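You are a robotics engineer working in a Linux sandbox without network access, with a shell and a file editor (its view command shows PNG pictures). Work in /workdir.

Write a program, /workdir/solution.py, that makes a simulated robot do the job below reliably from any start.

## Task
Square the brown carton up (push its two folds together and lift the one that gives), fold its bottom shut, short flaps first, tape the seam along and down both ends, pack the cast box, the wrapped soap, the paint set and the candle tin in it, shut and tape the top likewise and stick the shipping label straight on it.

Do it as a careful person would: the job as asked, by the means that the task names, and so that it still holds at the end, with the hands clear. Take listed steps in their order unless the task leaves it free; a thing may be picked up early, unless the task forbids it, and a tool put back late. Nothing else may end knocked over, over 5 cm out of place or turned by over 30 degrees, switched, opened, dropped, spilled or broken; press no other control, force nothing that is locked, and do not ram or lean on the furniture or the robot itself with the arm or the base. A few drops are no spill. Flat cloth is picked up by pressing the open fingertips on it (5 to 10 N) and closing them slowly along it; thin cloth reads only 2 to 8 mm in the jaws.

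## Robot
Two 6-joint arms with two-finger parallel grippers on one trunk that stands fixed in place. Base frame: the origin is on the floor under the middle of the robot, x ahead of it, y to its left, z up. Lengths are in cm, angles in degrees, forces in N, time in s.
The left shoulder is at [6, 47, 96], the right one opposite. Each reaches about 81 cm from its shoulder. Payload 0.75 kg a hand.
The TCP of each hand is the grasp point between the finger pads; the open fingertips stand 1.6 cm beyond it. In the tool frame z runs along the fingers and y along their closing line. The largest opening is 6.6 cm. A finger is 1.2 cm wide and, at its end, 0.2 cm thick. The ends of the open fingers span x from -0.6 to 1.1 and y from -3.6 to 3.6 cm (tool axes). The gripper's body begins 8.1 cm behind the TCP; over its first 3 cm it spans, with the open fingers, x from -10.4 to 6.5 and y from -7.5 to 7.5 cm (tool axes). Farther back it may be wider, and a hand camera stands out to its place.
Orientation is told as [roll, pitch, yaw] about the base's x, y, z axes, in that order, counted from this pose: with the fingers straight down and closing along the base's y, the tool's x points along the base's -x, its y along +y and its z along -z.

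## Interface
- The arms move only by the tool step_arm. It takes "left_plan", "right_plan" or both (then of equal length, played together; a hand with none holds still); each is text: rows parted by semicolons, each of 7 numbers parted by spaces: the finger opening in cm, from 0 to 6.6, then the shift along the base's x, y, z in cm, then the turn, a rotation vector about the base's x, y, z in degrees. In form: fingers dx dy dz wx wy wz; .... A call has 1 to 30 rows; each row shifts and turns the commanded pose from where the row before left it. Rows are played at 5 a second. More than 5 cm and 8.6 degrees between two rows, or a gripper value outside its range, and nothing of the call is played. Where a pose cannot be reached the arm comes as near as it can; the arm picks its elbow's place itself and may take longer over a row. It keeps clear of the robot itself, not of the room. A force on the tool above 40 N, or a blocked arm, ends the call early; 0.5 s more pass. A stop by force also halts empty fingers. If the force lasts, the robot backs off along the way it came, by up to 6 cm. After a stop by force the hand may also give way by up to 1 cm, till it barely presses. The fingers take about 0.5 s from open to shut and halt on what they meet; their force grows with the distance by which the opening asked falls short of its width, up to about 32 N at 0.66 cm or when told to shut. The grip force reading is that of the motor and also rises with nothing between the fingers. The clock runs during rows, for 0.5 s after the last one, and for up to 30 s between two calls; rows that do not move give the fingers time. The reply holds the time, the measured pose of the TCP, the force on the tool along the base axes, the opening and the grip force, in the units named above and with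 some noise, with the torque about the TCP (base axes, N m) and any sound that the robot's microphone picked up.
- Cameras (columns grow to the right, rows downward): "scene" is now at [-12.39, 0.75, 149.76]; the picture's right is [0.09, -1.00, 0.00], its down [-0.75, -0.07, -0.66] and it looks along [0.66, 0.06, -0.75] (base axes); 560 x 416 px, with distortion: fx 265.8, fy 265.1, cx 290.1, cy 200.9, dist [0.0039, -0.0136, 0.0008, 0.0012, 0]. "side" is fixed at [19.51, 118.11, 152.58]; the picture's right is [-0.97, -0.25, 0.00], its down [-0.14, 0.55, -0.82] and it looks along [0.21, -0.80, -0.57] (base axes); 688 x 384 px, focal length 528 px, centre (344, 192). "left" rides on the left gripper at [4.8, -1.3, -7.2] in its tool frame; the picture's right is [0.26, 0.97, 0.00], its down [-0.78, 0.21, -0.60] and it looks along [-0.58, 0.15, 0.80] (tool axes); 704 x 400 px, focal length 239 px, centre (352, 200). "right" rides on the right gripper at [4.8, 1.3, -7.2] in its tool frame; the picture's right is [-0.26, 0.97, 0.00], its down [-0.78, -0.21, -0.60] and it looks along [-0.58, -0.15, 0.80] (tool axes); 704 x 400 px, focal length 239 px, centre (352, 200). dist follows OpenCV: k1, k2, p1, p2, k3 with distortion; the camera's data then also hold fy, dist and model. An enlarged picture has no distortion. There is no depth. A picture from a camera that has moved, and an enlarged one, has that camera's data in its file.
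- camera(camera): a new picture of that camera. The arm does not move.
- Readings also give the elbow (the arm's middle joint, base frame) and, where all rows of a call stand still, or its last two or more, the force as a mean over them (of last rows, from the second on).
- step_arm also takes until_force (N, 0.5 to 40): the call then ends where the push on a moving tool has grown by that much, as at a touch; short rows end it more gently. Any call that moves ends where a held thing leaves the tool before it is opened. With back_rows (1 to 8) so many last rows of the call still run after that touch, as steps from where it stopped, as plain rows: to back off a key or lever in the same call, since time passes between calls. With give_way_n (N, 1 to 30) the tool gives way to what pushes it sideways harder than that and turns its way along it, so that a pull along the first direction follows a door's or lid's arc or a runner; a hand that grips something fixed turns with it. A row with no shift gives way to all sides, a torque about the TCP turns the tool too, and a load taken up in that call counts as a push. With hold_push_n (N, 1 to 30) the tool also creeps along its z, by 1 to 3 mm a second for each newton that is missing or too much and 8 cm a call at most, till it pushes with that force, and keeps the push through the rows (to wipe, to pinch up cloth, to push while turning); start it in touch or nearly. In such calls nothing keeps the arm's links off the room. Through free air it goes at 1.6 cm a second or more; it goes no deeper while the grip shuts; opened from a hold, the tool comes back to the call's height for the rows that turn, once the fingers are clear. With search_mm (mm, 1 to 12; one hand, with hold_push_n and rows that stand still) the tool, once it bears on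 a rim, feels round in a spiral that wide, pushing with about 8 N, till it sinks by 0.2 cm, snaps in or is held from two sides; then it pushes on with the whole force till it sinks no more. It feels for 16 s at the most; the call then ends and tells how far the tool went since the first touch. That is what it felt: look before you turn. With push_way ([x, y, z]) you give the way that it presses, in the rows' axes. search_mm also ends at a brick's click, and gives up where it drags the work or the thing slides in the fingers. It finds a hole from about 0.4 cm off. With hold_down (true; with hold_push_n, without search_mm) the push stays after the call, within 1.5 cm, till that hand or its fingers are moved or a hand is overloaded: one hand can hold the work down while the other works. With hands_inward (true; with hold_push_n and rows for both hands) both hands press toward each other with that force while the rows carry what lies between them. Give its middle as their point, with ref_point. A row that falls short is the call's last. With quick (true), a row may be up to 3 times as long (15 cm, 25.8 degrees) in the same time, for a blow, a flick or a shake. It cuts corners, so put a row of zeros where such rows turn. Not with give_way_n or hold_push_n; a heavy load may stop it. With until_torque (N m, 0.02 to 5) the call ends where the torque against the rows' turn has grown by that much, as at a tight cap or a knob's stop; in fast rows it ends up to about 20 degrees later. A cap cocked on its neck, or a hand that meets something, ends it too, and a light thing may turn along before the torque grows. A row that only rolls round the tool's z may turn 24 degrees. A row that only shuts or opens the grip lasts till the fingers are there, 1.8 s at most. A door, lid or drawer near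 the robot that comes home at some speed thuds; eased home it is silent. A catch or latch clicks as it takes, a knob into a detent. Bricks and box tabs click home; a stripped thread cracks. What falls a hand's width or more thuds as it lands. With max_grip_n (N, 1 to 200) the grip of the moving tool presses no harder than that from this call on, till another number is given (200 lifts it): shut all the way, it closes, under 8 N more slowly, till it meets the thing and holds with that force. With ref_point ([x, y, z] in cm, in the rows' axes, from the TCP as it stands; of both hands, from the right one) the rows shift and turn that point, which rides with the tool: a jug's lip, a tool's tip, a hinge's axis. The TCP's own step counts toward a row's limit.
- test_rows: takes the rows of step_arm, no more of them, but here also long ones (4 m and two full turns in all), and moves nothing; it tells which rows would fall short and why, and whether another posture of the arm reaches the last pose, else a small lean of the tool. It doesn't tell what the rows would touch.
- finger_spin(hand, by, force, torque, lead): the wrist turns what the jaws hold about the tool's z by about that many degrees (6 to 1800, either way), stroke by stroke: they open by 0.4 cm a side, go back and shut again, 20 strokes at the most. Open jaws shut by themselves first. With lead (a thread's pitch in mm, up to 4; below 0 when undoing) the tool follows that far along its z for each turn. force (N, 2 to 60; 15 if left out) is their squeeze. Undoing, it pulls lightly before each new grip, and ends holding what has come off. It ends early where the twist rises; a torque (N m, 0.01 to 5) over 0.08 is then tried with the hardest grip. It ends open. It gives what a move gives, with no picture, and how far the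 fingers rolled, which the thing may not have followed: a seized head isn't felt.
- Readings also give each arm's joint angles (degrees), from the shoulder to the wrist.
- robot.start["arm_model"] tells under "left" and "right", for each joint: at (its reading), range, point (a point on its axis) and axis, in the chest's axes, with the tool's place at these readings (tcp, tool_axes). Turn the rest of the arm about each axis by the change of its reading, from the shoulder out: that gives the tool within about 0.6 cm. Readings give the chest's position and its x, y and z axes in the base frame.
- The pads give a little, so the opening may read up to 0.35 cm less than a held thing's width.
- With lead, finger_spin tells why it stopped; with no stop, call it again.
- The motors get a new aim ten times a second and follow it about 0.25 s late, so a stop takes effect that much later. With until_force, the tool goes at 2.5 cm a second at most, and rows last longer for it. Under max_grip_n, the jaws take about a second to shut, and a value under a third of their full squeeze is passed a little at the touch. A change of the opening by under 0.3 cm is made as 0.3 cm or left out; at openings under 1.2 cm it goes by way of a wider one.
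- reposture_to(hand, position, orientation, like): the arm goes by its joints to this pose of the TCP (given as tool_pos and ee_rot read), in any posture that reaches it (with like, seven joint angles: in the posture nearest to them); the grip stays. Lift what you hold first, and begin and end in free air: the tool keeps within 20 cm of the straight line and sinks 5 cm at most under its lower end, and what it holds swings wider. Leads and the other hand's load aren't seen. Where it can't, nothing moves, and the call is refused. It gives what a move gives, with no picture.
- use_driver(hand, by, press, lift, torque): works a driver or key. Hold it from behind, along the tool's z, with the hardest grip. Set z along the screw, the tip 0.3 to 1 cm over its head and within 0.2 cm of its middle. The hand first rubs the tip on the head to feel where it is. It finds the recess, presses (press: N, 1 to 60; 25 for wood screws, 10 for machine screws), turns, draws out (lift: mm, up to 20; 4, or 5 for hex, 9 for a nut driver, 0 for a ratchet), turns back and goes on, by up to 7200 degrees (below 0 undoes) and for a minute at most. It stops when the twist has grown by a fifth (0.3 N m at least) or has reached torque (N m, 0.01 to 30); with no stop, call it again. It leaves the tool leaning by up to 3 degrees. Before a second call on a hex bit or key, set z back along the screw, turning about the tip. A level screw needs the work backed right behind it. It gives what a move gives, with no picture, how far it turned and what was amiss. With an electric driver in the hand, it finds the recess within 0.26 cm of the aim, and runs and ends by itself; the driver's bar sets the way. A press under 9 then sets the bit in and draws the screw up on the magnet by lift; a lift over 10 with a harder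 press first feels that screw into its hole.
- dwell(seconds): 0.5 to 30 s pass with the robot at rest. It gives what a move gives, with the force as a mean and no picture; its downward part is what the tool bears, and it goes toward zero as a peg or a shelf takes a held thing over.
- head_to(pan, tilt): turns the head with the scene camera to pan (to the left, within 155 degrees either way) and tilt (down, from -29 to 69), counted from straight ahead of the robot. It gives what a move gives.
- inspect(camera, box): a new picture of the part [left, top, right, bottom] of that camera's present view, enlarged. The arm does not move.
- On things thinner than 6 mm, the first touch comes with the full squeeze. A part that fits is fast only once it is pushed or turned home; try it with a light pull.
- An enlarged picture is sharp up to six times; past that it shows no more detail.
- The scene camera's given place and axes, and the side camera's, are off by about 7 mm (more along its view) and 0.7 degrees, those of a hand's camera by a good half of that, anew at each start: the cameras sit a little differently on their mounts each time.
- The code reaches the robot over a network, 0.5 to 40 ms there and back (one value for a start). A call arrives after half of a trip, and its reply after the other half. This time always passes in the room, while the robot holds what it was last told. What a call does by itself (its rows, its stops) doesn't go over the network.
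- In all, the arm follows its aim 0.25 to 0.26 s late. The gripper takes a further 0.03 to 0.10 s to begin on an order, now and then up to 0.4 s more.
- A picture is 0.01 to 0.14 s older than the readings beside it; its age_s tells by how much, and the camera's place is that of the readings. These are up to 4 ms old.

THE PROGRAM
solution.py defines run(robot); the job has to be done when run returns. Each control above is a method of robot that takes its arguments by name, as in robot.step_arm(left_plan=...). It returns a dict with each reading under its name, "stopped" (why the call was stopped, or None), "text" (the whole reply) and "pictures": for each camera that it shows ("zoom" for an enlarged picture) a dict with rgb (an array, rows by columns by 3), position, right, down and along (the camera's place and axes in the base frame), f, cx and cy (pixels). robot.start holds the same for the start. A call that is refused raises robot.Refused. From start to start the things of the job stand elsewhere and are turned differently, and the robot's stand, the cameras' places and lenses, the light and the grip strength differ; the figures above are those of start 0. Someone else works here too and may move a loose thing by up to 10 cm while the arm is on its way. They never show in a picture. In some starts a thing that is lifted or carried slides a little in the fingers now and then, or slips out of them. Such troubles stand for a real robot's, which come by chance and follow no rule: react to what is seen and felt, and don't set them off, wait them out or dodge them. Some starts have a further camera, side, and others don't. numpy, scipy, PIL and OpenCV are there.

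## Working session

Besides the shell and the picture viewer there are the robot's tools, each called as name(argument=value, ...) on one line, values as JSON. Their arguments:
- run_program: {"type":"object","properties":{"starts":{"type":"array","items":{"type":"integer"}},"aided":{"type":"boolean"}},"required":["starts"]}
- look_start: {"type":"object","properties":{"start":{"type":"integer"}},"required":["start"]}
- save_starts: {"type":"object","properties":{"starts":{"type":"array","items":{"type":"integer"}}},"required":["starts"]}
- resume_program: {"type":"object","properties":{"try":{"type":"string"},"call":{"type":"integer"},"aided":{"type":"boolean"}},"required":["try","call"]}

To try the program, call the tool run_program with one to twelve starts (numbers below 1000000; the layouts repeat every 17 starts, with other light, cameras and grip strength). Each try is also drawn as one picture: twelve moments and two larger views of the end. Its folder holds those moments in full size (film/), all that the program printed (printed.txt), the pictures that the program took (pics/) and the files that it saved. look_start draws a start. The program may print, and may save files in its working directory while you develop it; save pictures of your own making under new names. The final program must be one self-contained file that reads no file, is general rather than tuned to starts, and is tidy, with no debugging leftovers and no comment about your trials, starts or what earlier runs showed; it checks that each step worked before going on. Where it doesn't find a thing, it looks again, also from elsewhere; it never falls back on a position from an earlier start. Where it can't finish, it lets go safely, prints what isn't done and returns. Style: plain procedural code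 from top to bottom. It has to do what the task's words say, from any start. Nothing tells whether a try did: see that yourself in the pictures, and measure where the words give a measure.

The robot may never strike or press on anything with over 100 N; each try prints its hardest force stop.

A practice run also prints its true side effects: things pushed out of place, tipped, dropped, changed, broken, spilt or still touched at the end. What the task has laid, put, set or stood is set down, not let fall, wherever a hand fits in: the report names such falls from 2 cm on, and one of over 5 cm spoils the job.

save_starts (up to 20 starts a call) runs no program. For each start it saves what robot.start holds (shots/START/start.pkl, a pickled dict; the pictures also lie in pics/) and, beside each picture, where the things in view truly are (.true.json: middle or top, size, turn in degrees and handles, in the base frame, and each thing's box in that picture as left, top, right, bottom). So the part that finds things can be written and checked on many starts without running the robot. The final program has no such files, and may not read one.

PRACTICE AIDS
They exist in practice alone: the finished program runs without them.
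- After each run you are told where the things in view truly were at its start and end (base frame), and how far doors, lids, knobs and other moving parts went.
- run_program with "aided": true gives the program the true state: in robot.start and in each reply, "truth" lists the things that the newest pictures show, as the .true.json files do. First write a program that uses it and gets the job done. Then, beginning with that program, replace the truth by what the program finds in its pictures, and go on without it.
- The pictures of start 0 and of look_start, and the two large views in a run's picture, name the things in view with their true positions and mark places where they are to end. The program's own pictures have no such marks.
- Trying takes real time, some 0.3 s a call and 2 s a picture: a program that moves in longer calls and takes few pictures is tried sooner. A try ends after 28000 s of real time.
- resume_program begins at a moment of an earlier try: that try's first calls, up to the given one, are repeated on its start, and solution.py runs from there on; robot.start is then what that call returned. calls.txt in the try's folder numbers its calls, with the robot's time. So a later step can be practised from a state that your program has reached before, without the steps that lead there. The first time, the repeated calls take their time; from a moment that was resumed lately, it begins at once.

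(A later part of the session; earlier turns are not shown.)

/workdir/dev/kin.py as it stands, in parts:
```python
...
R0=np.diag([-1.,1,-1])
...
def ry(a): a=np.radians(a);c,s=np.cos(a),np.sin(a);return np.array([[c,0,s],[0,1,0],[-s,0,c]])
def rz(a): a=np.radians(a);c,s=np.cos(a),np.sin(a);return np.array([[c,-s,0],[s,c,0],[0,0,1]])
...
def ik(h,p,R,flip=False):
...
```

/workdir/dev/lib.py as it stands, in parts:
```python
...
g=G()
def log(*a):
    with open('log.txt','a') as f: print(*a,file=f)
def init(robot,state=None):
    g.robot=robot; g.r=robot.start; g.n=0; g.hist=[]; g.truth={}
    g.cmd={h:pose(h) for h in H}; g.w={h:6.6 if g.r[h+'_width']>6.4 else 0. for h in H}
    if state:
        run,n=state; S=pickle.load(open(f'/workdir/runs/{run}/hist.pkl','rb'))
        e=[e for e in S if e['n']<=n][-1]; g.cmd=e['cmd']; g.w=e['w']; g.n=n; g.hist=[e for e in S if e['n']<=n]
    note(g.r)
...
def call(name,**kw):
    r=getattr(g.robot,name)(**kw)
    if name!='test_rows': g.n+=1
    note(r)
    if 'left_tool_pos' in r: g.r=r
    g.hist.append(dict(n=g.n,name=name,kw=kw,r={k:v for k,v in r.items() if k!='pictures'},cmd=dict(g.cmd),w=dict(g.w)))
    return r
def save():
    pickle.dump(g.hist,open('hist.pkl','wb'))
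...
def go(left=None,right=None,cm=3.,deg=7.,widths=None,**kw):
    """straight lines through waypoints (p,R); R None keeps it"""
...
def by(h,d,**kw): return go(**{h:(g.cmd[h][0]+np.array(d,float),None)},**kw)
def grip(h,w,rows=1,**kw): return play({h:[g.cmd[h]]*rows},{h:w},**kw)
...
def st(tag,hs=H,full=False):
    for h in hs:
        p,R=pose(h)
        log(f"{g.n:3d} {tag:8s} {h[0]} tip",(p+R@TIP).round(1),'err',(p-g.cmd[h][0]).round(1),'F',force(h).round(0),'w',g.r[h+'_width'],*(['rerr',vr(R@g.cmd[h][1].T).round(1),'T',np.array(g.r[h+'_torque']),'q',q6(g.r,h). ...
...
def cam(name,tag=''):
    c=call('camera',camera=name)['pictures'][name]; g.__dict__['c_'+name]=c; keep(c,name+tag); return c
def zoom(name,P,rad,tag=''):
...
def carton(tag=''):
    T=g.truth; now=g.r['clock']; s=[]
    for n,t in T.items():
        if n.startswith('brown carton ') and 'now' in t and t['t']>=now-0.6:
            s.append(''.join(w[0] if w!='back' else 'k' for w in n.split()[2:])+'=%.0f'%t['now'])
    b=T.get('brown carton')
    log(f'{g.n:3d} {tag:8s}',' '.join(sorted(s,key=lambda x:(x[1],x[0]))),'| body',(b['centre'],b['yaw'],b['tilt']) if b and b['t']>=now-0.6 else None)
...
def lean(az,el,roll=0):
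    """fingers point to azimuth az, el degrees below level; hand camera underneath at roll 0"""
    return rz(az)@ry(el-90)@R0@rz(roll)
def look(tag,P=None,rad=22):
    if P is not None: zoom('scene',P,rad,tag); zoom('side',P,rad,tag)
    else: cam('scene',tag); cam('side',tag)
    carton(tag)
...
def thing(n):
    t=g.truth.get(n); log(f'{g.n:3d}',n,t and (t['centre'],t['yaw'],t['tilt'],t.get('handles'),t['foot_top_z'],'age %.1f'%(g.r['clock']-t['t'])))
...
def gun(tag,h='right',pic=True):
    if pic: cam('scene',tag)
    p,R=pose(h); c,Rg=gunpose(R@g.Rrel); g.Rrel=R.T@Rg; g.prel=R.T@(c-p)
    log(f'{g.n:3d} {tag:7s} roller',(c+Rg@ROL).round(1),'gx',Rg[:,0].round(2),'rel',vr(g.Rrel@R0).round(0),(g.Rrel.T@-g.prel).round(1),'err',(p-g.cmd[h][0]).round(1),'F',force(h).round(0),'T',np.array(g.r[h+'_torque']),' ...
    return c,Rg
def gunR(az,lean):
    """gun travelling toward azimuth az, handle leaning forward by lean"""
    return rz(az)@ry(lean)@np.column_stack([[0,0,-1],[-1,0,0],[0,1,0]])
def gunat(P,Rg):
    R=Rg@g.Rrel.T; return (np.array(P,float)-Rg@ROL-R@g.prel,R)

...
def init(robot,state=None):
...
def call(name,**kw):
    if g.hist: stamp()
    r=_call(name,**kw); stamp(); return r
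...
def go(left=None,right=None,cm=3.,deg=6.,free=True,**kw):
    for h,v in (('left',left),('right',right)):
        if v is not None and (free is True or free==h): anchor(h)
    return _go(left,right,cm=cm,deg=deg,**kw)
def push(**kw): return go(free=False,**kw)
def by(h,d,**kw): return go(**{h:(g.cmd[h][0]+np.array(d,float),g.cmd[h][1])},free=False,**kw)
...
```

View /workdir/v/a.png

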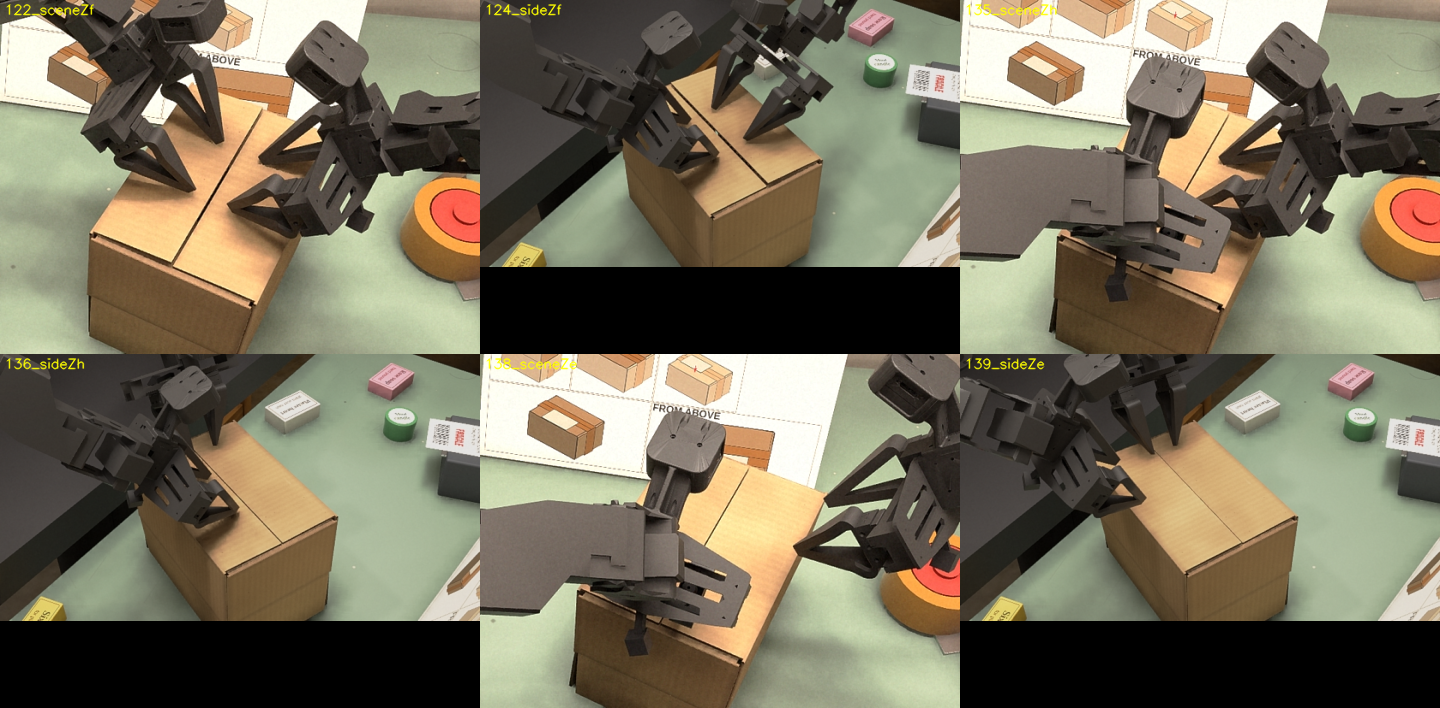

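```bash
cd /workdir
cat > solution.py <<'E'
import sys; sys.path.insert(0,'/workdir/dev')
from lib import *
def run(robot):
    init(robot,('025_start11',139))
    try: main()
    finally: save()
def main():
    c=np.array([37.8,-8.6,0]); A=158; Rc=rz(A); W=lambda u,v,z:c+Rc@[u,-v,z]   # v to the left
    go(right=([40,-40,95],R0)); cam('scene'); thing('red tape gun')
    t=g.truth['red tape gun']; O=np.array(t['centre']); O[2]=74; Rg=rz(t['yaw']); R=Rg@R0
    P=O+Rg@[-6.0,-1.72,0]+[0.7,0,0]
    go(right=(P+[0,0,12],R)); go(right=(P+[0,0,2.0],R),cm=1); st('dn',['right'])
    grip('right',0,2,max_grip_n=200); by('right',[0,0,22],cm=1.5); g.Rrel=R0@ry(28); gun('held'); carton()
    G=lambda u,z,l,v=0: gunat(W(u,v,z),gunR(A,l))
    log(ik('right',*G(-18,98,-5)),ik('right',*G(-12.5,86,-5)))
    go(right=G(-18,98,-5),cm=2,deg=5); gun('up'); st('up',['right'],1)
    go(right=G(-16,86.5,-5),cm=2); gun('pre'); go(right=G(-14,86.5,-5),cm=1); gun('pre2'); look('p',W(-12,0,89),12)
    log('want',W(-14,0,86.5))
    for u in (-12.6,-12.2,-11.8):
        push(right=G(u,86.5,-5),cm=0.5); gun('in'); carton()
    call('dwell',seconds=1); log(g.r['text'][-300:]); look('i',W(-12,0,89),12)
    for z in (88,89.5,91):
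        push(right=G(-11.8,z,-5),cm=0.5); gun('rise'); carton()
    look('r',W(-12,0,89),12)
    log([k for k in g.truth if 'tape' in k])
E
```

```text
(no output)
```

resume_program(try="025_start11", call=139, aided=true)

```text
start 11: the program ran to its end; ended at 234 s after 33 calls; force stops 0; side effects: order carton back bottom is still touched; order carton front bottom is still touched; order gun is still touched; picture: runs/026_start11/film.png
truly, at the start (base frame, cm): brown carton middle [36.7, 6.3, 74.2], turned -86.0 degrees; cast box middle [25.5, 25.1, 75.5], turned -113.0 degrees; brown carton inside top [32.5, 6.0, 81.8], turned -86.0 degrees; wrapped soap middle [35.7, 46.4, 75.3], turned -97.0 degrees; paint set middle [23.5, -31.2, 75.6], turned -77.0 degrees; candle tin middle [42.9, 34.3, 75.8], turned 36.0 degrees; shipping label middle [55.2, 29.6, 81.5], turned -72.0 degrees; brown carton back bottom flap middle [29.2, -9.3, 75.1], turned to 0.0 degrees (shut 90.0, open 0.0); brown carton front bottom flap middle [28.1, 5.6, 74.2], turned to 0.0 degrees (shut 90.0, open 0.0); brown carton left bottom flap middle [28.2, 9.2, 74.8], turned to 0.0 degrees (shut 90.0, open 0.0); brown carton back wall middle [37.8, -8.6, 75.1], turned to 178.0 degrees (shut 90.0, open 0.0); brown carton left wall middle [36.4, 9.8, 74.8], turned to 2.0 degrees (shut 90.0, open 0.0); brown carton right bottom flap middle [29.9, -12.8, 74.4], turned to -0.0 degrees (shut 90.0, open 0.0); brown carton right wall middle [38.1, -12.2, 74.4], turned to 2.0 degrees (shut 90.0, open 0.0); label feeder middle [57.6, 30.4, 77.7], turned -72.0 degrees; brown carton left top flap middle [44.6, 10.5, 74.8], turned to 0.0 degrees (shut 90.0, open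 0.0)
truly, at the end (base frame, cm): brown carton middle [34.9, -15.8, 86.4], turned -22.0 degrees; cast box middle [25.5, 27.2, 75.5], turned -107.0 degrees; brown carton inside top [37.8, -8.7, 90.6], turned -22.0 degrees; wrapped soap middle [35.7, 46.4, 75.3], turned -97.0 degrees; paint set middle [23.5, -31.2, 75.6], turned -77.0 degrees; candle tin middle [42.9, 34.3, 75.8], turned 36.0 degrees; shipping label middle [55.2, 29.6, 81.5], turned -72.0 degrees; brown carton left bottom flap middle [30.8, -5.9, 89.7], turned to 106.8 degrees (shut 90.0, open 0.0); brown carton left wall middle [27.4, -4.6, 86.4], turned to 89.8 degrees (shut 90.0, open 0.0); brown carton back bottom flap middle [39.2, -5.1, 91.1], turned to 91.4 degrees (shut 90.0, open 0.0); red tape gun middle [54.9, -15.1, 106.3], turned 144.0 degrees; brown carton front bottom flap middle [36.3, -12.3, 91.2], turned to 90.3 degrees (shut 90.0, open 0.0); brown carton left top flap middle [27.4, -4.6, 78.1], turned to -0.0 degrees (shut 90.0, open 0.0); brown carton right bottom flap middle [44.8, -11.5, 89.7], turned to 107.6 degrees (shut 90.0, open 0.0); brown carton back top flap middle [40.7, -1.3, 77.8], turned to -3.3 degrees (shut 90.0, open 0.0); brown carton front top flap middle [35.1, -15.5, 77.8], turned to 5.4 degrees (shut 90.0, open 0.0)
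truly, parts that move: brown carton back bottom flap turns from 90 (shut) to 0 (open) degrees: 0 at the start, -0.6 to 91.4 on the way, 91.4 at the end; brown carton front bottom flap turns from 90 (shut) to 0 (open) degrees: 0 at the start, -1.3 to 91.3 on the way, 90.3 at the end; brown carton left bottom flap turns from 90 (shut) to 0 (open) degrees: 0 at the start, 0 to 107.4 on the way, 106.8 at the end; brown carton back wall turns from 90 (shut) to 0 (open) degrees: 178 at the start, 90 to 178 on the way, 90.2 at the end; brown carton left wall turns from 90 (shut) to 0 (open) degrees: 2 at the start, 2 to 90 on the way, 89.8 at the end; brown carton right bottom flap turns from 90 (shut) to 0 (open) degrees: -0 at the start, -0 to 107.6 on the way, 107.6 at the end; brown carton right wall turns from 90 (shut) to 0 (open) degrees: 2 at the start, 2 to 90 on the way, 89.9 at the end; brown carton left top flap turns from 90 (shut) to 0 (open) degrees: 0 at the start, 0 to 0 on the way, -0 at the end
```

```bash
cd /workdir; ./show 3 480 Z
```

```text
runs/026_start11
141 red tape gun ([44.0, -37.9, 76.9], 16.0, 0, [[35.5, -42.1, 76.9]], [74.0, 79.8], 'age 3.3')
143 dn       r tip [ 38.9 -41.1  74.4] err [-0.3  0.2  0. ] F [2. 1. 2.] w 6.58
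146 held    roller [ 57.1 -39.4  86.3] gx [ 0.79  0.22 -0.57] rel [-1. 34.  1.] [-6.3 -1.8 -0.9] err [ 0.2  0.2 -0.7] F [ 1.  0. -8.] T [-0.15  0.16 -0.05] w 2.17
146          fbf=90 kbf=91 lbf=107 rbf=108 ktf=-3 ltf=-0 kw=90 lw=90 | body ([34.9, -15.8, 86.4], -22.0, 90)
[ 17.14  42.73  16.83  43.18  82.53 139.84] [ 21.43  22.05  76.34  53.48  52.88 111.86]
   ! 147  ['right hand out of reach, approached as far as the arm can: row 25 (row 25: the arm is stretched; short by 0.8 cm and 2.0 degrees)']
148 up      roller [ 54.  -21.7  95. ] gx [-0.02 -0.07 -1.  ] rel [ 2. 38.  1.] [-5.6 -1.8 -1.1] err [-1.7 -3.2 -3.4] F [-6. -1. -6.] T [ 0.12 -0.01 -0.07] w 2.17
148 up       r tip [ 57.9 -18.1 113.8] err [-1.7 -3.2 -3.4] F [-6. -1. -6.] w 2.17 rerr [-8.7 -3.1 14.4] T [ 0.12 -0.01 -0.07] q [ 14.  44.  16.  44.  95. 124.]
150 pre     roller [ 51.7 -15.9  85. ] gx [-0.11 -0.02 -0.99] rel [ 4. 37.  1.] [-5.7 -1.9 -1.2] err [-0.4 -0.1 -1.6] F [12.  4. -3.] T [0.01 0.05 0.11] w 2.17
152 pre2    roller [ 51.2 -13.2  86.7] gx [-0.07  0.05 -1.  ] rel [ 1. 38.  2.] [-5.7 -2.  -1.2] err [0.1 0.1 0.2] F [11.  4. -2.] T [-0.05  0.1   0.06] w 2.17
155 p        fbf=90 kbf=91 lbf=107 rbf=108 ktf=-3 ltf=-0 kw=90 lw=90 | body ([34.9, -15.8, 86.4], -22.0, 90)
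want [ 50.78 -13.84  86.5 ]
157 in      roller [ 49.7 -13.5  86.8] gx [-0.07  0.03 -1.  ] rel [ 4. 37.  0.] [-5.7 -2.  -1.2] err [0.1 0.2 0.3] F [ 7.  4. -4.] T [ 0.04 -0.06 -0.1 ] w 2.17
157          fbf=90 kbf=91 lbf=107 rbf=108 ktf=-3 ltf=-0 kw=90 lw=90 | body ([34.9, -15.8, 86.4], -22.0, 90)
159 in      roller [ 49.7 -13.2  86.8] gx [-0.07  0.03 -1.  ] rel [ 3. 37.  1.] [-5.7 -2.1 -1.2] err [ 0.2 -0.   0.4] F [11.  3. -3.] T [ 0.01 -0.11  0.14] w 2.17
159          fbf=90 kbf=91 lbf=107 rbf=108 ktf=-3 ltf=-0 kw=90 lw=90 | body ([34.9, -15.8, 86.4], -22.0, 90)
161 in      roller [ 50.  -12.5  86.7] gx [-0.04  0.04 -1.  ] rel [-3. 38.  3.] [-5.8 -2.2 -1. ] err [ 0.3 -0.1  0.5] F [11.  4. -2.] T [-0.17 -0.32  0.09] w 2.17
161          fbf=90 kbf=91 lbf=107 rbf=108 ktf=-3 ltf=-0 kw=90 lw=90 | body ([34.9, -15.8, 86.4], -22.0, 90)
, -0.32, 0.11]
right_width: 2.17
right_gripper_force: 33.3
right_joint angles: [24.1, 19.6, 0.0, 78.0, 47.2, 48.2, 117.4]
right_elbow: [20.31, -40.6, 122.29]
chest position: [-0.01, -0.01, 96.0]
chest axes: [[1.0, 0.0, 0.0002], [0.0, 1.0, -0.0001], [-0.0002, 0.0001, 1.0]]
head pan, tilt: [7.2, 55.4]
164 i        fbf=90 kbf=91 lbf=107 rbf=108 ktf=-3 ltf=-0 kw=90 lw=90 | body ([34.9, -15.8, 86.4], -22.0, 90)
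166 rise    roller [ 49.6 -13.6  89.3] gx [-0.04  0.03 -1.  ] rel [ 2. 37.  1.] [-5.8 -2.  -1.2] err [ 0.3 -0.3  1.5] F [-8. -3. -7.] T [ 0.04 -0.25 -0.14] w 2.17
166          fbf=90 kbf=91 lbf=107 rbf=108 ktf=-3 ltf=-0 kw=90 lw=90 | body ([34.9, -15.8, 86.4], -22.0, 90)
168 rise    roller [ 49.9 -12.7  89.6] gx [-0.05  0.05 -1.  ] rel [-2. 38.  2.] [-5.7 -2.  -1.1] err [ 0.5 -0.1  0.2] F [ 9.  1. -5.] T [-0.03 -0.26  0.13] w 2.17
168          fbf=90 kbf=91 lbf=107 rbf=108 ktf=-3 ltf=-0 kw=90 lw=90 | body ([34.9, -15.8, 86.4], -22.0, 90)
170 rise    roller [ 49.3 -12.8  92.5] gx [-0.06  0.04 -1.  ] rel [ 0. 37.  2.] [-5.6 -1.9 -1.1] err [ 0.2 -0.   1.6] F [-9. -4. -8.] T [ 0.12 -0.05 -0.05] w 2.17
170          fbf=90 kbf=91 lbf=107 rbf=108 ktf=-3 ltf=-0 kw=90 lw=90 | body ([34.9, -15.8, 86.4], -22.0, 90)
172 r        fbf=90 kbf=91 lbf=107 rbf=108 ktf=-3 ltf=-0 kw=90 lw=90 | body ([34.9, -15.8, 86.4], -22.0, 90)
['red tape gun']
172 233.9 s inspect
10:50
```

View /workdir/v/a.png

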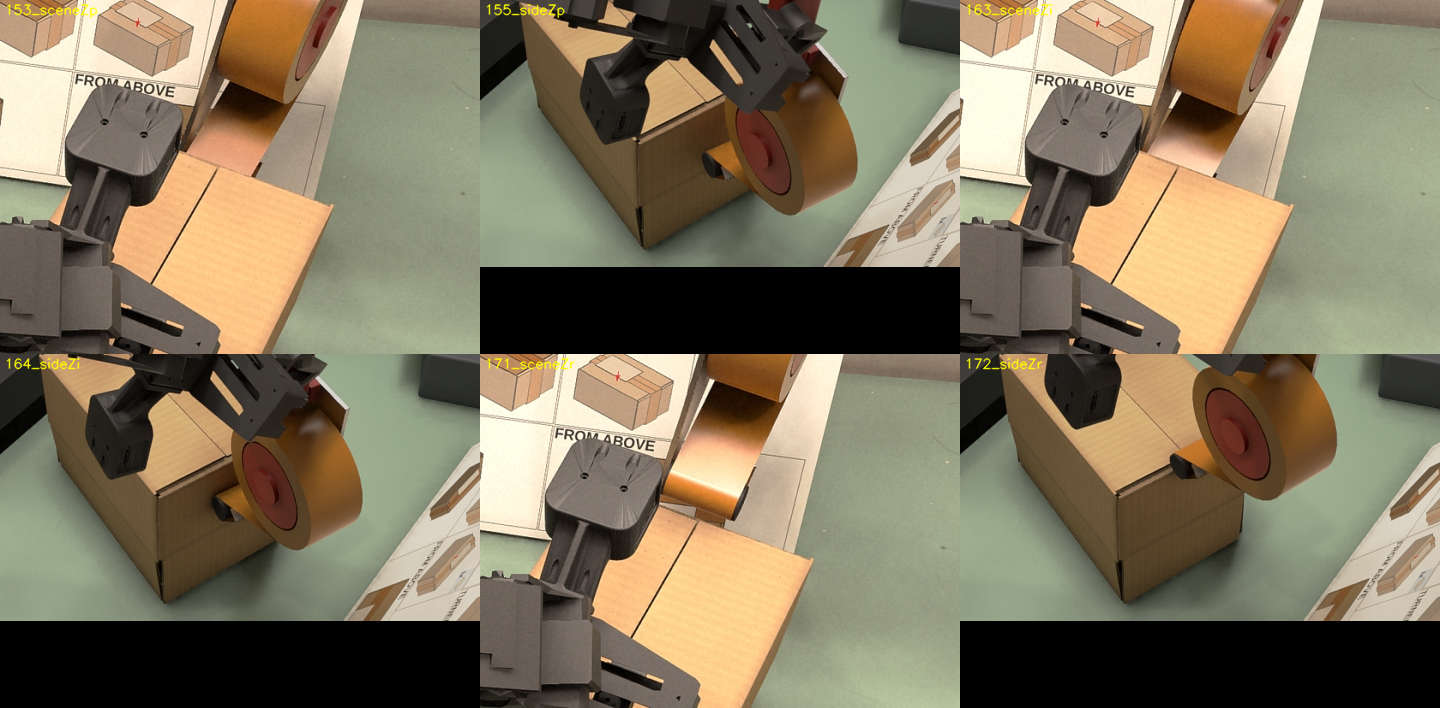

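```bash
cd /workdir; cat > solution.py <<'E'
import sys; sys.path.insert(0,'/workdir/dev')
from lib import *
def run(robot):
    init(robot,('026_start11',152))
    try: main()
    finally: save()
def main():
    c=np.array([37.8,-8.7,0]); A=158; Rc=rz(A); W=lambda u,v,z:c+Rc@[u,-v,z]   # v to the left
    G=lambda u,z,l,v=0: gunat(W(u,v,z),gunR(A,l))
    def rep(tag):
        K=(g.Rrel,g.prel); cc,Rg=gun(tag); log('     uvz',(Rc.T@(cc+Rg@ROL-c)).round(1)); g.Rrel,g.prel=K; carton()
    for u in (-12.5,-11.5,-10.5,-9.5):
        push(right=G(u,86.5,-5),cm=0.5); rep('in'); zoom('side',W(-12,0,87),6,'i')
    for z in (88.5,90):
        push(right=G(-9.5,z,-5),cm=0.5); rep('rise'); zoom('side',W(-12,0,87),6,'r')
E
```

```text
(no output)
```

resume_program(try="026_start11", call=152, aided=true)

```text
start 11: the program ran to its end; ended at 232 s after 19 calls; force stops 0; side effects: order carton back bottom is still touched; order carton front bottom is still touched; order gun is still touched; picture: runs/027_start11/film.png
truly, at the start (base frame, cm): brown carton middle [36.7, 6.3, 74.2], turned -86.0 degrees; cast box middle [25.5, 25.1, 75.5], turned -113.0 degrees; brown carton inside top [32.5, 6.0, 81.8], turned -86.0 degrees; wrapped soap middle [35.7, 46.4, 75.3], turned -97.0 degrees; paint set middle [23.5, -31.2, 75.6], turned -77.0 degrees; candle tin middle [42.9, 34.3, 75.8], turned 36.0 degrees; shipping label middle [55.2, 29.6, 81.5], turned -72.0 degrees; brown carton back bottom flap middle [29.2, -9.3, 75.1], turned to 0.0 degrees (shut 90.0, open 0.0); brown carton front bottom flap middle [28.1, 5.6, 74.2], turned to 0.0 degrees (shut 90.0, open 0.0); brown carton left bottom flap middle [28.2, 9.2, 74.8], turned to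 0.0 degrees (shut 90.0, open 0.0); brown carton back wall middle [37.8, -8.6, 75.1], turned to 178.0 degrees (shut 90.0, open 0.0); brown carton left wall middle [36.4, 9.8, 74.8], turned to 2.0 degrees (shut 90.0, open 0.0); brown carton right bottom flap middle [29.9, -12.8, 74.4], turned to -0.0 degrees (shut 90.0, open 0.0); brown carton right wall middle [38.1, -12.2, 74.4], turned to 2.0 degrees (shut 90.0, open 0.0); label feeder middle [57.6, 30.4, 77.7], turned -72.0 degrees; brown carton left top flap middle [44.6, 10.5, 74.8], turned to 0.0 degrees (shut 90.0, open 0.0)
truly, at the end (base frame, cm): brown carton middle [34.9, -15.8, 86.4], turned -22.0 degrees; cast box middle [25.5, 27.2, 75.5], turned -107.0 degrees; brown carton inside top [37.8, -8.7, 90.6], turned -22.0 degrees; wrapped soap middle [35.7, 46.4, 75.3], turned -97.0 degrees; paint set middle [23.5, -31.2, 75.6], turned -77.0 degrees; candle tin middle [42.9, 34.3, 75.8], turned 36.0 degrees; shipping label middle [55.2, 29.6, 81.5], turned -72.0 degrees; brown carton left bottom flap middle [30.8, -5.9, 89.7], turned to 106.8 degrees (shut 90.0, open 0.0); brown carton left wall middle [27.4, -4.6, 86.4], turned to 89.8 degrees (shut 90.0, open 0.0); brown carton back bottom flap middle [39.2, -5.1, 91.1], turned to 91.4 degrees (shut 90.0, open 0.0); red tape gun middle [53.9, -14.8, 104.5], turned 10.0 degrees; brown carton front bottom flap middle [36.3, -12.3, 91.2], turned to 90.3 degrees (shut 90.0, open 0.0); brown carton back wall middle [40.6, -1.6, 86.4], turned to 90.2 degrees (shut 90.0, open 0.0); brown carton left top flap middle [27.4, -4.6, 78.1], turned to -0.0 degrees (shut 90.0, open 0.0); brown carton right bottom flap middle [44.8, -11.5, 89.7], turned to 107.6 degrees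 (shut 90.0, open 0.0); brown carton back top flap middle [40.7, -1.3, 77.8], turned to -3.3 degrees (shut 90.0, open 0.0)
truly, parts that move: brown carton back bottom flap turns from 90 (shut) to 0 (open) degrees: 0 at the start, 0 to 91.4 on the way, 91.4 at the end; brown carton front bottom flap turns from 90 (shut) to 0 (open) degrees: 0 at the start, 0 to 90.3 on the way, 90.3 at the end; brown carton left bottom flap turns from 90 (shut) to 0 (open) degrees: 0 at the start, 0 to 107.4 on the way, 106.8 at the end; brown carton back wall turns from 90 (shut) to 0 (open) degrees: 178 at the start, 90.1 to 178 on the way, 90.2 at the end; brown carton left wall turns from 90 (shut) to 0 (open) degrees: 2 at the start, 2 to 89.9 on the way, 89.8 at the end; brown carton right bottom flap turns from 90 (shut) to 0 (open) degrees: -0 at the start, -0 to 107.6 on the way, 107.6 at the end; brown carton right wall turns from 90 (shut) to 0 (open) degrees: 2 at the start, 2 to 89.9 on the way, 89.9 at the end; brown carton left top flap turns from 90 (shut) to 0 (open) degrees: 0 at the start, 0 to 0 on the way, -0 at the end
```

```bash
cd /workdir; ./show 3 520 Z
```

```text
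runs/027_start11
154 in      roller [ 49.7 -13.6  86.8] gx [-0.07  0.03 -1.  ] rel [ 5. 37.  0.] [-5.8 -2.  -1.2] err [0.2 0.1 0.4] F [11.  5. -3.] T [ 0.02 -0.04 -0.08] w 2.17
     uvz [-12.9   0.1  86.8]
154          fbf=90 kbf=91 lbf=107 rbf=108 ftf=6 ltf=-0 kw=90 lw=90 | body ([34.9, -15.8, 86.4], -22.0, 90)
158 in      roller [ 49.4 -13.7  86.8] gx [-0.05  0.02 -1.  ] rel [ 3. 37.  1.] [-5.8 -2.  -1.2] err [ 0.4 -0.3  0.6] F [13.  3. -3.] T [-0.04 -0.27  0.14] w 2.17
     uvz [-12.6   0.3  86.8]
158          fbf=90 kbf=91 lbf=107 rbf=108 ftf=6 ltf=-0 kw=90 lw=90 | body ([34.9, -15.8, 86.4], -22.0, 90)
161 in      roller [ 49.4 -13.5  86.8] gx [-0.01  0.01 -1.  ] rel [-1. 37.  0.] [-5.8 -2.1 -1.2] err [ 0.6 -0.4  0.7] F [12.  3. -2.] T [-0.19 -0.44  0.18] w 2.17
     uvz [-12.6   0.1  86.8]
161          fbf=90 kbf=91 lbf=107 rbf=108 ftf=6 ltf=-0 kw=90 lw=90 | body ([34.9, -15.8, 86.4], -22.0, 90)
164 in      roller [ 49.8 -13.2  86.6] gx [ 0.04 -0.   -1.  ] rel [-3. 38. -2.] [-5.9 -2.1 -1.1] err [ 0.6 -0.5  0.7] F [13.  2. -2.] T [-0.2  -0.44  0.19] w 2.2
     uvz [-12.8  -0.3  86.6]
164          fbf=90 kbf=91 lbf=107 rbf=108 ftf=6 ltf=-0 kw=90 lw=90 | body ([34.9, -15.8, 86.4], -22.0, 90)
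167 rise    roller [ 49.8 -13.   88.5] gx [ 0.04 -0.   -1.  ] rel [-3. 38. -2.] [-5.8 -2.1 -1.1] err [ 0.7 -0.2  0.5] F [ 3. -0. -8.] T [-0.03 -0.58 -0.04] w 2.2
     uvz [-12.7  -0.5  88.5]
167          fbf=90 kbf=91 lbf=107 rbf=108 ftf=6 ltf=-0 kw=90 lw=90 | body ([34.9, -15.8, 86.4], -22.0, 90)
170 rise    roller [ 49.7 -12.9  90.2] gx [ 0.04  0.   -1.  ] rel [-1. 38. -2.] [-5.8 -2.1 -1.1] err [ 0.7 -0.2  0.7] F [ 2. -1. -8.] T [-0.04 -0.57 -0.08] w 2.2
     uvz [-12.7  -0.5  90.2]
170          fbf=90 kbf=91 lbf=107 rbf=108 ktf=-3 ltf=-0 kw=90 lw=90 | body ([34.9, -15.8, 86.4], -22.0, 90)
171 232.5 s inspect
10:52
```

View /workdir/v/a.png

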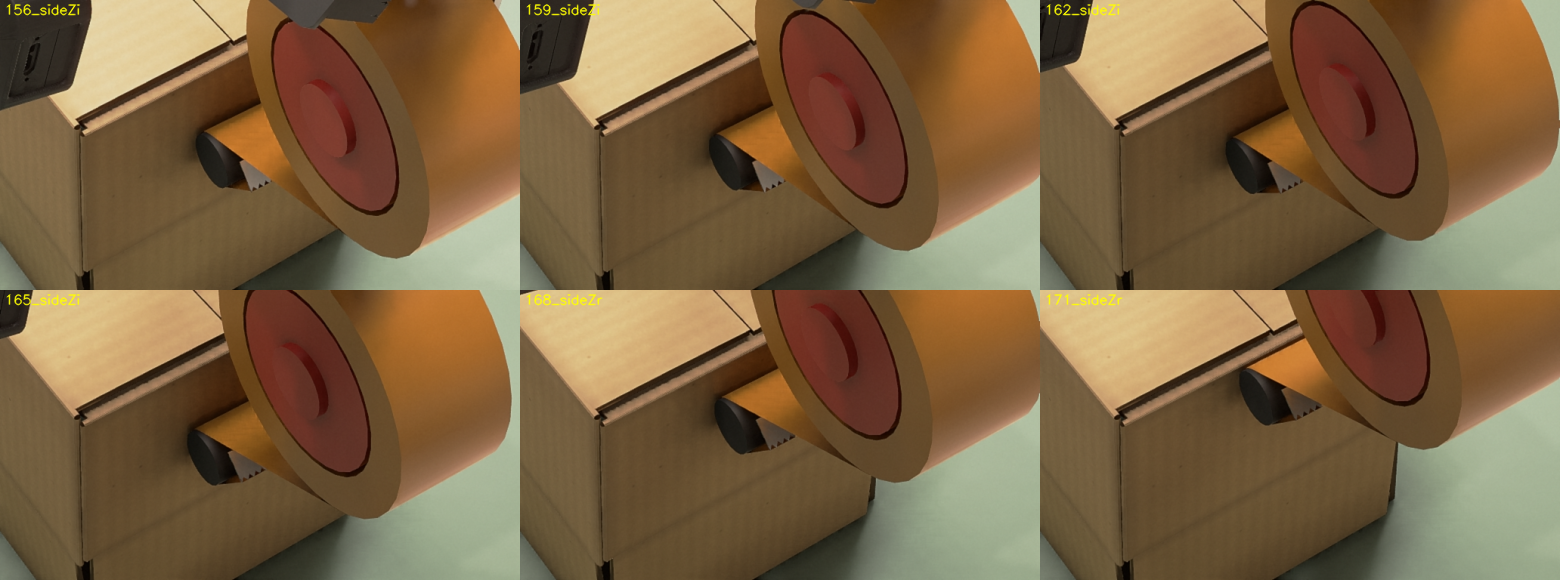

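```bash
cd /workdir; cat > solution.py <<'E'
import sys; sys.path.insert(0,'/workdir/dev')
from lib import *
def run(robot):
    init(robot,('026_start11',152))
    try: main()
    finally: save()
def main():
    c=np.array([37.8,-8.7,0]); A=158; Rc=rz(A); W=lambda u,v,z:c+Rc@[u,-v,z]   # v to the left
    G=lambda u,z,l,v=0: gunat(W(u,v,z),gunR(A,l))
    def rep(tag):
        K=(g.Rrel,g.prel); cc,Rg=gun(tag); log('     uvz',(Rc.T@(cc+Rg@ROL-c)).round(1)); g.Rrel,g.prel=K; carton()
    go(right=[G(-14,94,-5),G(-10,94,-15)],cm=1); rep('over')
    for z in (92.5,91.5,90.8):
        push(right=G(-10,z,-15),cm=0.5); rep('dn')
    zoom('side',W(-10,0,92),8,'d')
    for u in (-8,-5):
        push(right=G(u,90.8,-15),cm=0.5); rep('roll'); zoom('side',W(-10,0,92),8,'r')
    push(right=G(-5,94,-15),cm=0.5); rep('lift'); zoom('side',W(-10,0,92),8,'l'); zoom('scene',W(-10,0,92),8,'l')
E
```

```text
(no output)
```

resume_program(try="026_start11", call=152, aided=true)

```text
start 11: the program ran to its end; ended at 237 s after 20 calls; force stops 0; side effects: order carton back bottom is still touched; order gun is still touched; picture: runs/028_start11/film.png
truly, at the start (base frame, cm): brown carton middle [36.7, 6.3, 74.2], turned -86.0 degrees; cast box middle [25.5, 25.1, 75.5], turned -113.0 degrees; brown carton inside top [32.5, 6.0, 81.8], turned -86.0 degrees; wrapped soap middle [35.7, 46.4, 75.3], turned -97.0 degrees; paint set middle [23.5, -31.2, 75.6], turned -77.0 degrees; candle tin middle [42.9, 34.3, 75.8], turned 36.0 degrees; shipping label middle [55.2, 29.6, 81.5], turned -72.0 degrees; brown carton back bottom flap middle [29.2, -9.3, 75.1], turned to 0.0 degrees (shut 90.0, open 0.0); brown carton front bottom flap middle [28.1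, 5.6, 74.2], turned to 0.0 degrees (shut 90.0, open 0.0); brown carton left bottom flap middle [28.2, 9.2, 74.8], turned to 0.0 degrees (shut 90.0, open 0.0); brown carton back wall middle [37.8, -8.6, 75.1], turned to 178.0 degrees (shut 90.0, open 0.0); brown carton left wall middle [36.4, 9.8, 74.8], turned to 2.0 degrees (shut 90.0, open 0.0); brown carton right bottom flap middle [29.9, -12.8, 74.4], turned to -0.0 degrees (shut 90.0, open 0.0); brown carton right wall middle [38.1, -12.2, 74.4], turned to 2.0 degrees (shut 90.0, open 0.0); label feeder middle [57.6, 30.4, 77.7], turned -72.0 degrees; brown carton left top flap middle [44.6, 10.5, 74.8], turned to 0.0 degrees (shut 90.0, open 0.0)
truly, at the end (base frame, cm): brown carton middle [34.9, -15.8, 86.4], turned -22.0 degrees; cast box middle [25.5, 27.2, 75.5], turned -107.0 degrees; brown carton inside top [37.8, -8.7, 90.6], turned -22.0 degrees; wrapped soap middle [35.7, 46.4, 75.3], turned -97.0 degrees; paint set middle [23.5, -31.2, 75.6], turned -77.0 degrees; candle tin middle [42.9, 34.3, 75.8], turned 36.0 degrees; shipping label middle [55.2, 29.6, 81.5], turned -72.0 degrees; brown carton left bottom flap middle [30.8, -5.9, 89.7], turned to 106.8 degrees (shut 90.0, open 0.0); brown carton left wall middle [27.4, -4.6, 86.4], turned to 89.8 degrees (shut 90.0, open 0.0); brown carton back bottom flap middle [39.2, -5.1, 91.1], turned to 91.4 degrees (shut 90.0, open 0.0); red tape gun middle [50.4, -13.5, 108.3], turned 154.0 degrees; brown carton front bottom flap middle [36.3, -12.3, 91.1], turned to 91.3 degrees (shut 90.0, open 0.0); brown carton back wall middle [40.6, -1.6, 86.4], turned to 90.2 degrees (shut 90.0, open 0.0); brown carton left top flap middle [27.4, -4.6, 78.1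], turned to -0.0 degrees (shut 90.0, open 0.0); brown carton right bottom flap middle [44.8, -11.5, 89.6], turned to 107.7 degrees (shut 90.0, open 0.0); brown carton front top flap middle [35.1, -15.5, 77.8], turned to 5.4 degrees (shut 90.0, open 0.0)
truly, parts that move: brown carton back bottom flap turns from 90 (shut) to 0 (open) degrees: 0 at the start, 0 to 91.4 on the way, 91.4 at the end; brown carton front bottom flap turns from 90 (shut) to 0 (open) degrees: 0 at the start, 0 to 91.4 on the way, 91.3 at the end; brown carton left bottom flap turns from 90 (shut) to 0 (open) degrees: 0 at the start, 0 to 106.9 on the way, 106.8 at the end; brown carton back wall turns from 90 (shut) to 0 (open) degrees: 178 at the start, 90.2 to 178 on the way, 90.2 at the end; brown carton left wall turns from 90 (shut) to 0 (open) degrees: 2 at the start, 2 to 89.8 on the way, 89.8 at the end; brown carton right bottom flap turns from 90 (shut) to 0 (open) degrees: -0 at the start, -0 to 107.7 on the way, 107.7 at the end; brown carton right wall turns from 90 (shut) to 0 (open) degrees: 2 at the start, 2 to 2 on the way, 2 at the end; brown carton left top flap turns from 90 (shut) to 0 (open) degrees: 0 at the start, 0 to 0 on the way, -0 at the end
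```

```bash
cd /workdir; ./show 3 520 Z
```

```text
runs/028_start11
154 over    roller [ 47.7 -13.   95.3] gx [-0.21  0.09 -0.97] rel [ 6. 36.  0.] [-5.6 -1.7 -1.1] err [ 0.3 -0.2  1.5] F [-6. -1. -5.] T [ 0.   -0.12 -0.09] w 2.17
     uvz [-10.8   0.2  95.3]
154          fbf=90 kbf=91 lbf=107 rbf=108 ftf=6 ltf=-0 kw=90 lw=90 | body ([34.9, -15.8, 86.4], -22.0, 90)
156 dn      roller [ 47.7 -12.   93.5] gx [-0.22  0.11 -0.97] rel [-2. 38.  3.] [-5.6 -1.9 -1. ] err [ 0.2 -0.2  1. ] F [10.  3. -1.] T [-0.09  0.07  0.11] w 2.17
     uvz [-10.4  -0.6  93.5]
156          fbf=90 kbf=91 lbf=107 rbf=108 ftf=6 ltf=-0 kw=90 lw=90 | body ([34.9, -15.8, 86.4], -22.0, 90)
158 dn      roller [ 47.5 -12.4  92.4] gx [-0.23  0.1  -0.97] rel [ 3. 37.  1.] [-5.6 -1.8 -1.1] err [ 0.3 -0.2  0.9] F [11.  5.  2.] T [-0.14  0.21  0.14] w 2.17
     uvz [-10.4  -0.2  92.4]
158          fbf=90 kbf=91 lbf=107 rbf=108 ftf=6 ltf=-0 kw=90 lw=90 | body ([34.9, -15.8, 86.4], -22.0, 90)
   ! 159  ['heard: rip']
160 dn      roller [ 46.8 -13.   92.3] gx [-0.25  0.09 -0.96] rel [ 8. 36. -0.] [-5.7 -1.7 -1.2] err [ 0.2 -0.1  1.3] F [12.  4.  4.] T [0.   0.38 0.1 ] w 2.17
     uvz [-9.9  0.6 92.3]
160          fbf=91 kbf=91 lbf=107 rbf=108 ftf=6 ltf=-0 kw=90 lw=90 | body ([34.9, -15.8, 86.4], -22.0, 90)
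   ! 163  ['heard: rip']
164 roll    roller [ 45.1 -11.2  92.3] gx [-0.24  0.12 -0.96] rel [ 2. 37.  2.] [-5.6 -1.8 -1.1] err [ 0.1 -0.   1.3] F [11.  3.  4.] T [0.05 0.38 0.12] w 2.17
     uvz [-7.7 -0.4 92.3]
164          fbf=91 kbf=91 lbf=107 rbf=108 ktf=-3 ltf=-0 kw=90 lw=90 | body ([34.9, -15.8, 86.4], -22.0, 90)
   ! 166  ['heard: rip']
167 roll    roller [42.7 -9.3 92.3] gx [-0.22  0.13 -0.97] rel [-5. 38.  4.] [-5.6 -1.9 -1. ] err [-0.1  0.1  1.4] F [10.  4.  1.] T [0.1  0.33 0.11] w 2.17
     uvz [-4.8 -1.3 92.3]
167          fbf=91 kbf=91 lbf=107 rbf=108 ktf=-3 ltf=-0 kw=90 lw=90 | body ([34.9, -15.8, 86.4], -22.0, 90)
   ! 169  ['heard: rip']
170 lift    roller [ 42.5 -11.3  95.7] gx [-0.22  0.08 -0.97] rel [ 8. 36. -0.] [-5.7 -1.7 -1.1] err [-0.  -0.   1.8] F [-7. -4. -9.] T [ 0.14 -0.07 -0.07] w 2.17
     uvz [-5.3  0.6 95.7]
170          fbf=91 kbf=91 lbf=107 rbf=108 ktf=-3 ltf=-0 kw=90 lw=90 | body ([34.9, -15.8, 86.4], -22.0, 90)
172 236.6 s inspect
10:54
```

View /workdir/v/a.png

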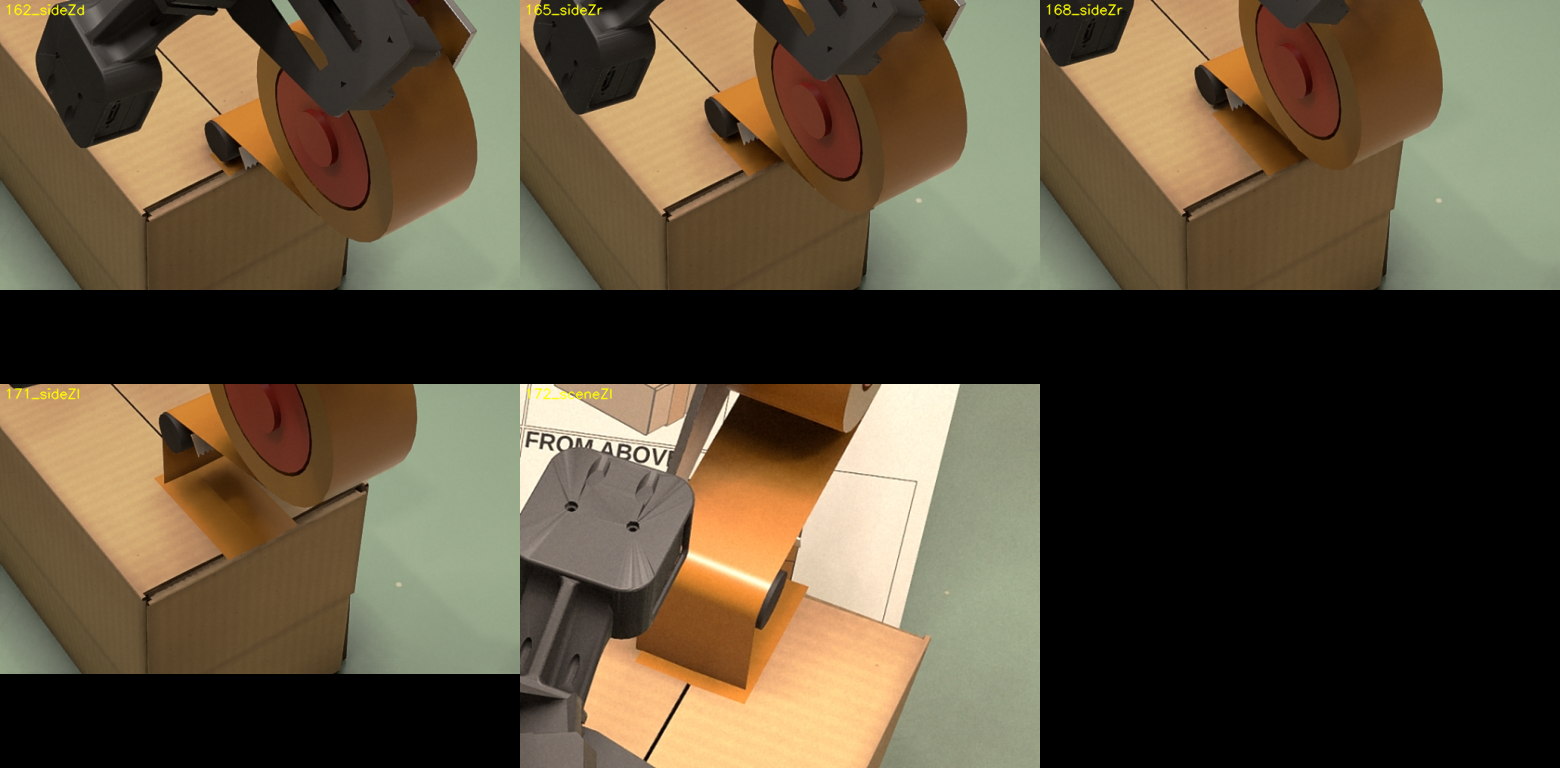

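```bash
cd /workdir
cat > solution.py <<'E'
import sys; sys.path.insert(0,'/workdir/dev')
from lib import *
def run(robot):
    init(robot,('026_start11',152))
    try: main()
    finally: save()
def main():
    c=np.array([37.8,-8.7,0]); A=158; Rc=rz(A); W=lambda u,v,z:c+Rc@[u,-v,z]   # v to the left
    G=lambda u,z,l,v=0: gunat(W(u,v,z),gunR(A,l))
    def rep(tag):
        K=(g.Rrel,g.prel); cc,Rg=gun(tag); log('     uvz',(Rc.T@(cc+Rg@ROL-c)).round(1)); g.Rrel,g.prel=K
    L=-38
    log(ik('right',*G(-14,86.5,L)))
    go(right=G(-14,86.5,L),cm=1,deg=4); rep('pre')
    for u in (-12,-11,-10,-9):
        push(right=G(u,86.5,L),cm=0.5); rep('in')
    zoom('side',W(-12,0,87),7,'i')
    for z in (88.5,90):
        push(right=G(-9.5,z,L),cm=0.5); rep('rise'); zoom('side',W(-12,0,87),7,'r')
    carton()
E
```

```text
(no output)
```

resume_program(try="026_start11", call=152, aided=true)

```text
start 11: the program ran to its end; ended at 238 s after 18 calls; force stops 1, the hardest at 40 N; side effects: order carton back bottom is still touched; order carton front bottom is still touched; order gun is still touched; picture: runs/029_start11/film.png
truly, at the start (base frame, cm): brown carton middle [36.7, 6.3, 74.2], turned -86.0 degrees; cast box middle [25.5, 25.1, 75.5], turned -113.0 degrees; brown carton inside top [32.5, 6.0, 81.8], turned -86.0 degrees; wrapped soap middle [35.7, 46.4, 75.3], turned -97.0 degrees; paint set middle [23.5, -31.2, 75.6], turned -77.0 degrees; candle tin middle [42.9, 34.3, 75.8], turned 36.0 degrees; shipping label middle [55.2, 29.6, 81.5], turned -72.0 degrees; brown carton back bottom flap middle [29.2, -9.3, 75.1], turned to 0.0 degrees (shut 90.0, open 0.0); brown carton front bottom flap middle [28.1, 5.6, 74.2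], turned to 0.0 degrees (shut 90.0, open 0.0); brown carton left bottom flap middle [28.2, 9.2, 74.8], turned to 0.0 degrees (shut 90.0, open 0.0); brown carton back wall middle [37.8, -8.6, 75.1], turned to 178.0 degrees (shut 90.0, open 0.0); brown carton left wall middle [36.4, 9.8, 74.8], turned to 2.0 degrees (shut 90.0, open 0.0); brown carton right bottom flap middle [29.9, -12.8, 74.4], turned to -0.0 degrees (shut 90.0, open 0.0); brown carton right wall middle [38.1, -12.2, 74.4], turned to 2.0 degrees (shut 90.0, open 0.0); label feeder middle [57.6, 30.4, 77.7], turned -72.0 degrees; brown carton left top flap middle [44.6, 10.5, 74.8], turned to 0.0 degrees (shut 90.0, open 0.0)
truly, at the end (base frame, cm): brown carton middle [34.9, -15.8, 86.4], turned -21.0 degrees; cast box middle [25.5, 27.2, 75.5], turned -107.0 degrees; brown carton inside top [37.7, -8.7, 90.6], turned -21.0 degrees; wrapped soap middle [35.7, 46.4, 75.3], turned -97.0 degrees; paint set middle [23.5, -31.2, 75.6], turned -77.0 degrees; candle tin middle [42.9, 34.3, 75.8], turned 36.0 degrees; shipping label middle [55.2, 29.6, 81.5], turned -72.0 degrees; brown carton left bottom flap middle [30.8, -6.0, 90.0], turned to 102.4 degrees (shut 90.0, open 0.0); brown carton left wall middle [27.4, -4.6, 86.4], turned to 89.6 degrees (shut 90.0, open 0.0); brown carton back bottom flap middle [39.2, -5.1, 91.3], turned to 89.1 degrees (shut 90.0, open 0.0); red tape gun middle [59.9, -17.4, 97.8], turned 155.0 degrees; brown carton front bottom flap middle [36.3, -12.3, 91.3], turned to 88.3 degrees (shut 90.0, open 0.0); brown carton back wall middle [40.6, -1.5, 86.4], turned to 90.4 degrees (shut 90.0, open 0.0); brown carton left top flap middle [27.4, -4.6, 78.1], turned to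 -0.0 degrees (shut 90.0, open 0.0); brown carton right bottom flap middle [44.7, -11.4, 90.1], turned to 101.0 degrees (shut 90.0, open 0.0); brown carton front top flap middle [35.0, -15.5, 77.8], turned to 5.0 degrees (shut 90.0, open 0.0)
truly, parts that move: brown carton back bottom flap turns from 90 (shut) to 0 (open) degrees: 0 at the start, 0 to 91.4 on the way, 89.1 at the end; brown carton front bottom flap turns from 90 (shut) to 0 (open) degrees: 0 at the start, 0 to 90.3 on the way, 88.3 at the end; brown carton left bottom flap turns from 90 (shut) to 0 (open) degrees: 0 at the start, 0 to 106.9 on the way, 102.4 at the end; brown carton back wall turns from 90 (shut) to 0 (open) degrees: 178 at the start, 90.2 to 178 on the way, 90.4 at the end; brown carton left wall turns from 90 (shut) to 0 (open) degrees: 2 at the start, 2 to 89.8 on the way, 89.6 at the end; brown carton right bottom flap turns from 90 (shut) to 0 (open) degrees: -0 at the start, -0 to 107.6 on the way, 101 at the end; brown carton right wall turns from 90 (shut) to 0 (open) degrees: 2 at the start, 2 to 89.6 on the way, 89.6 at the end; brown carton left top flap turns from 90 (shut) to 0 (open) degrees: 0 at the start, 0 to 0 on the way, -0 at the end
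```

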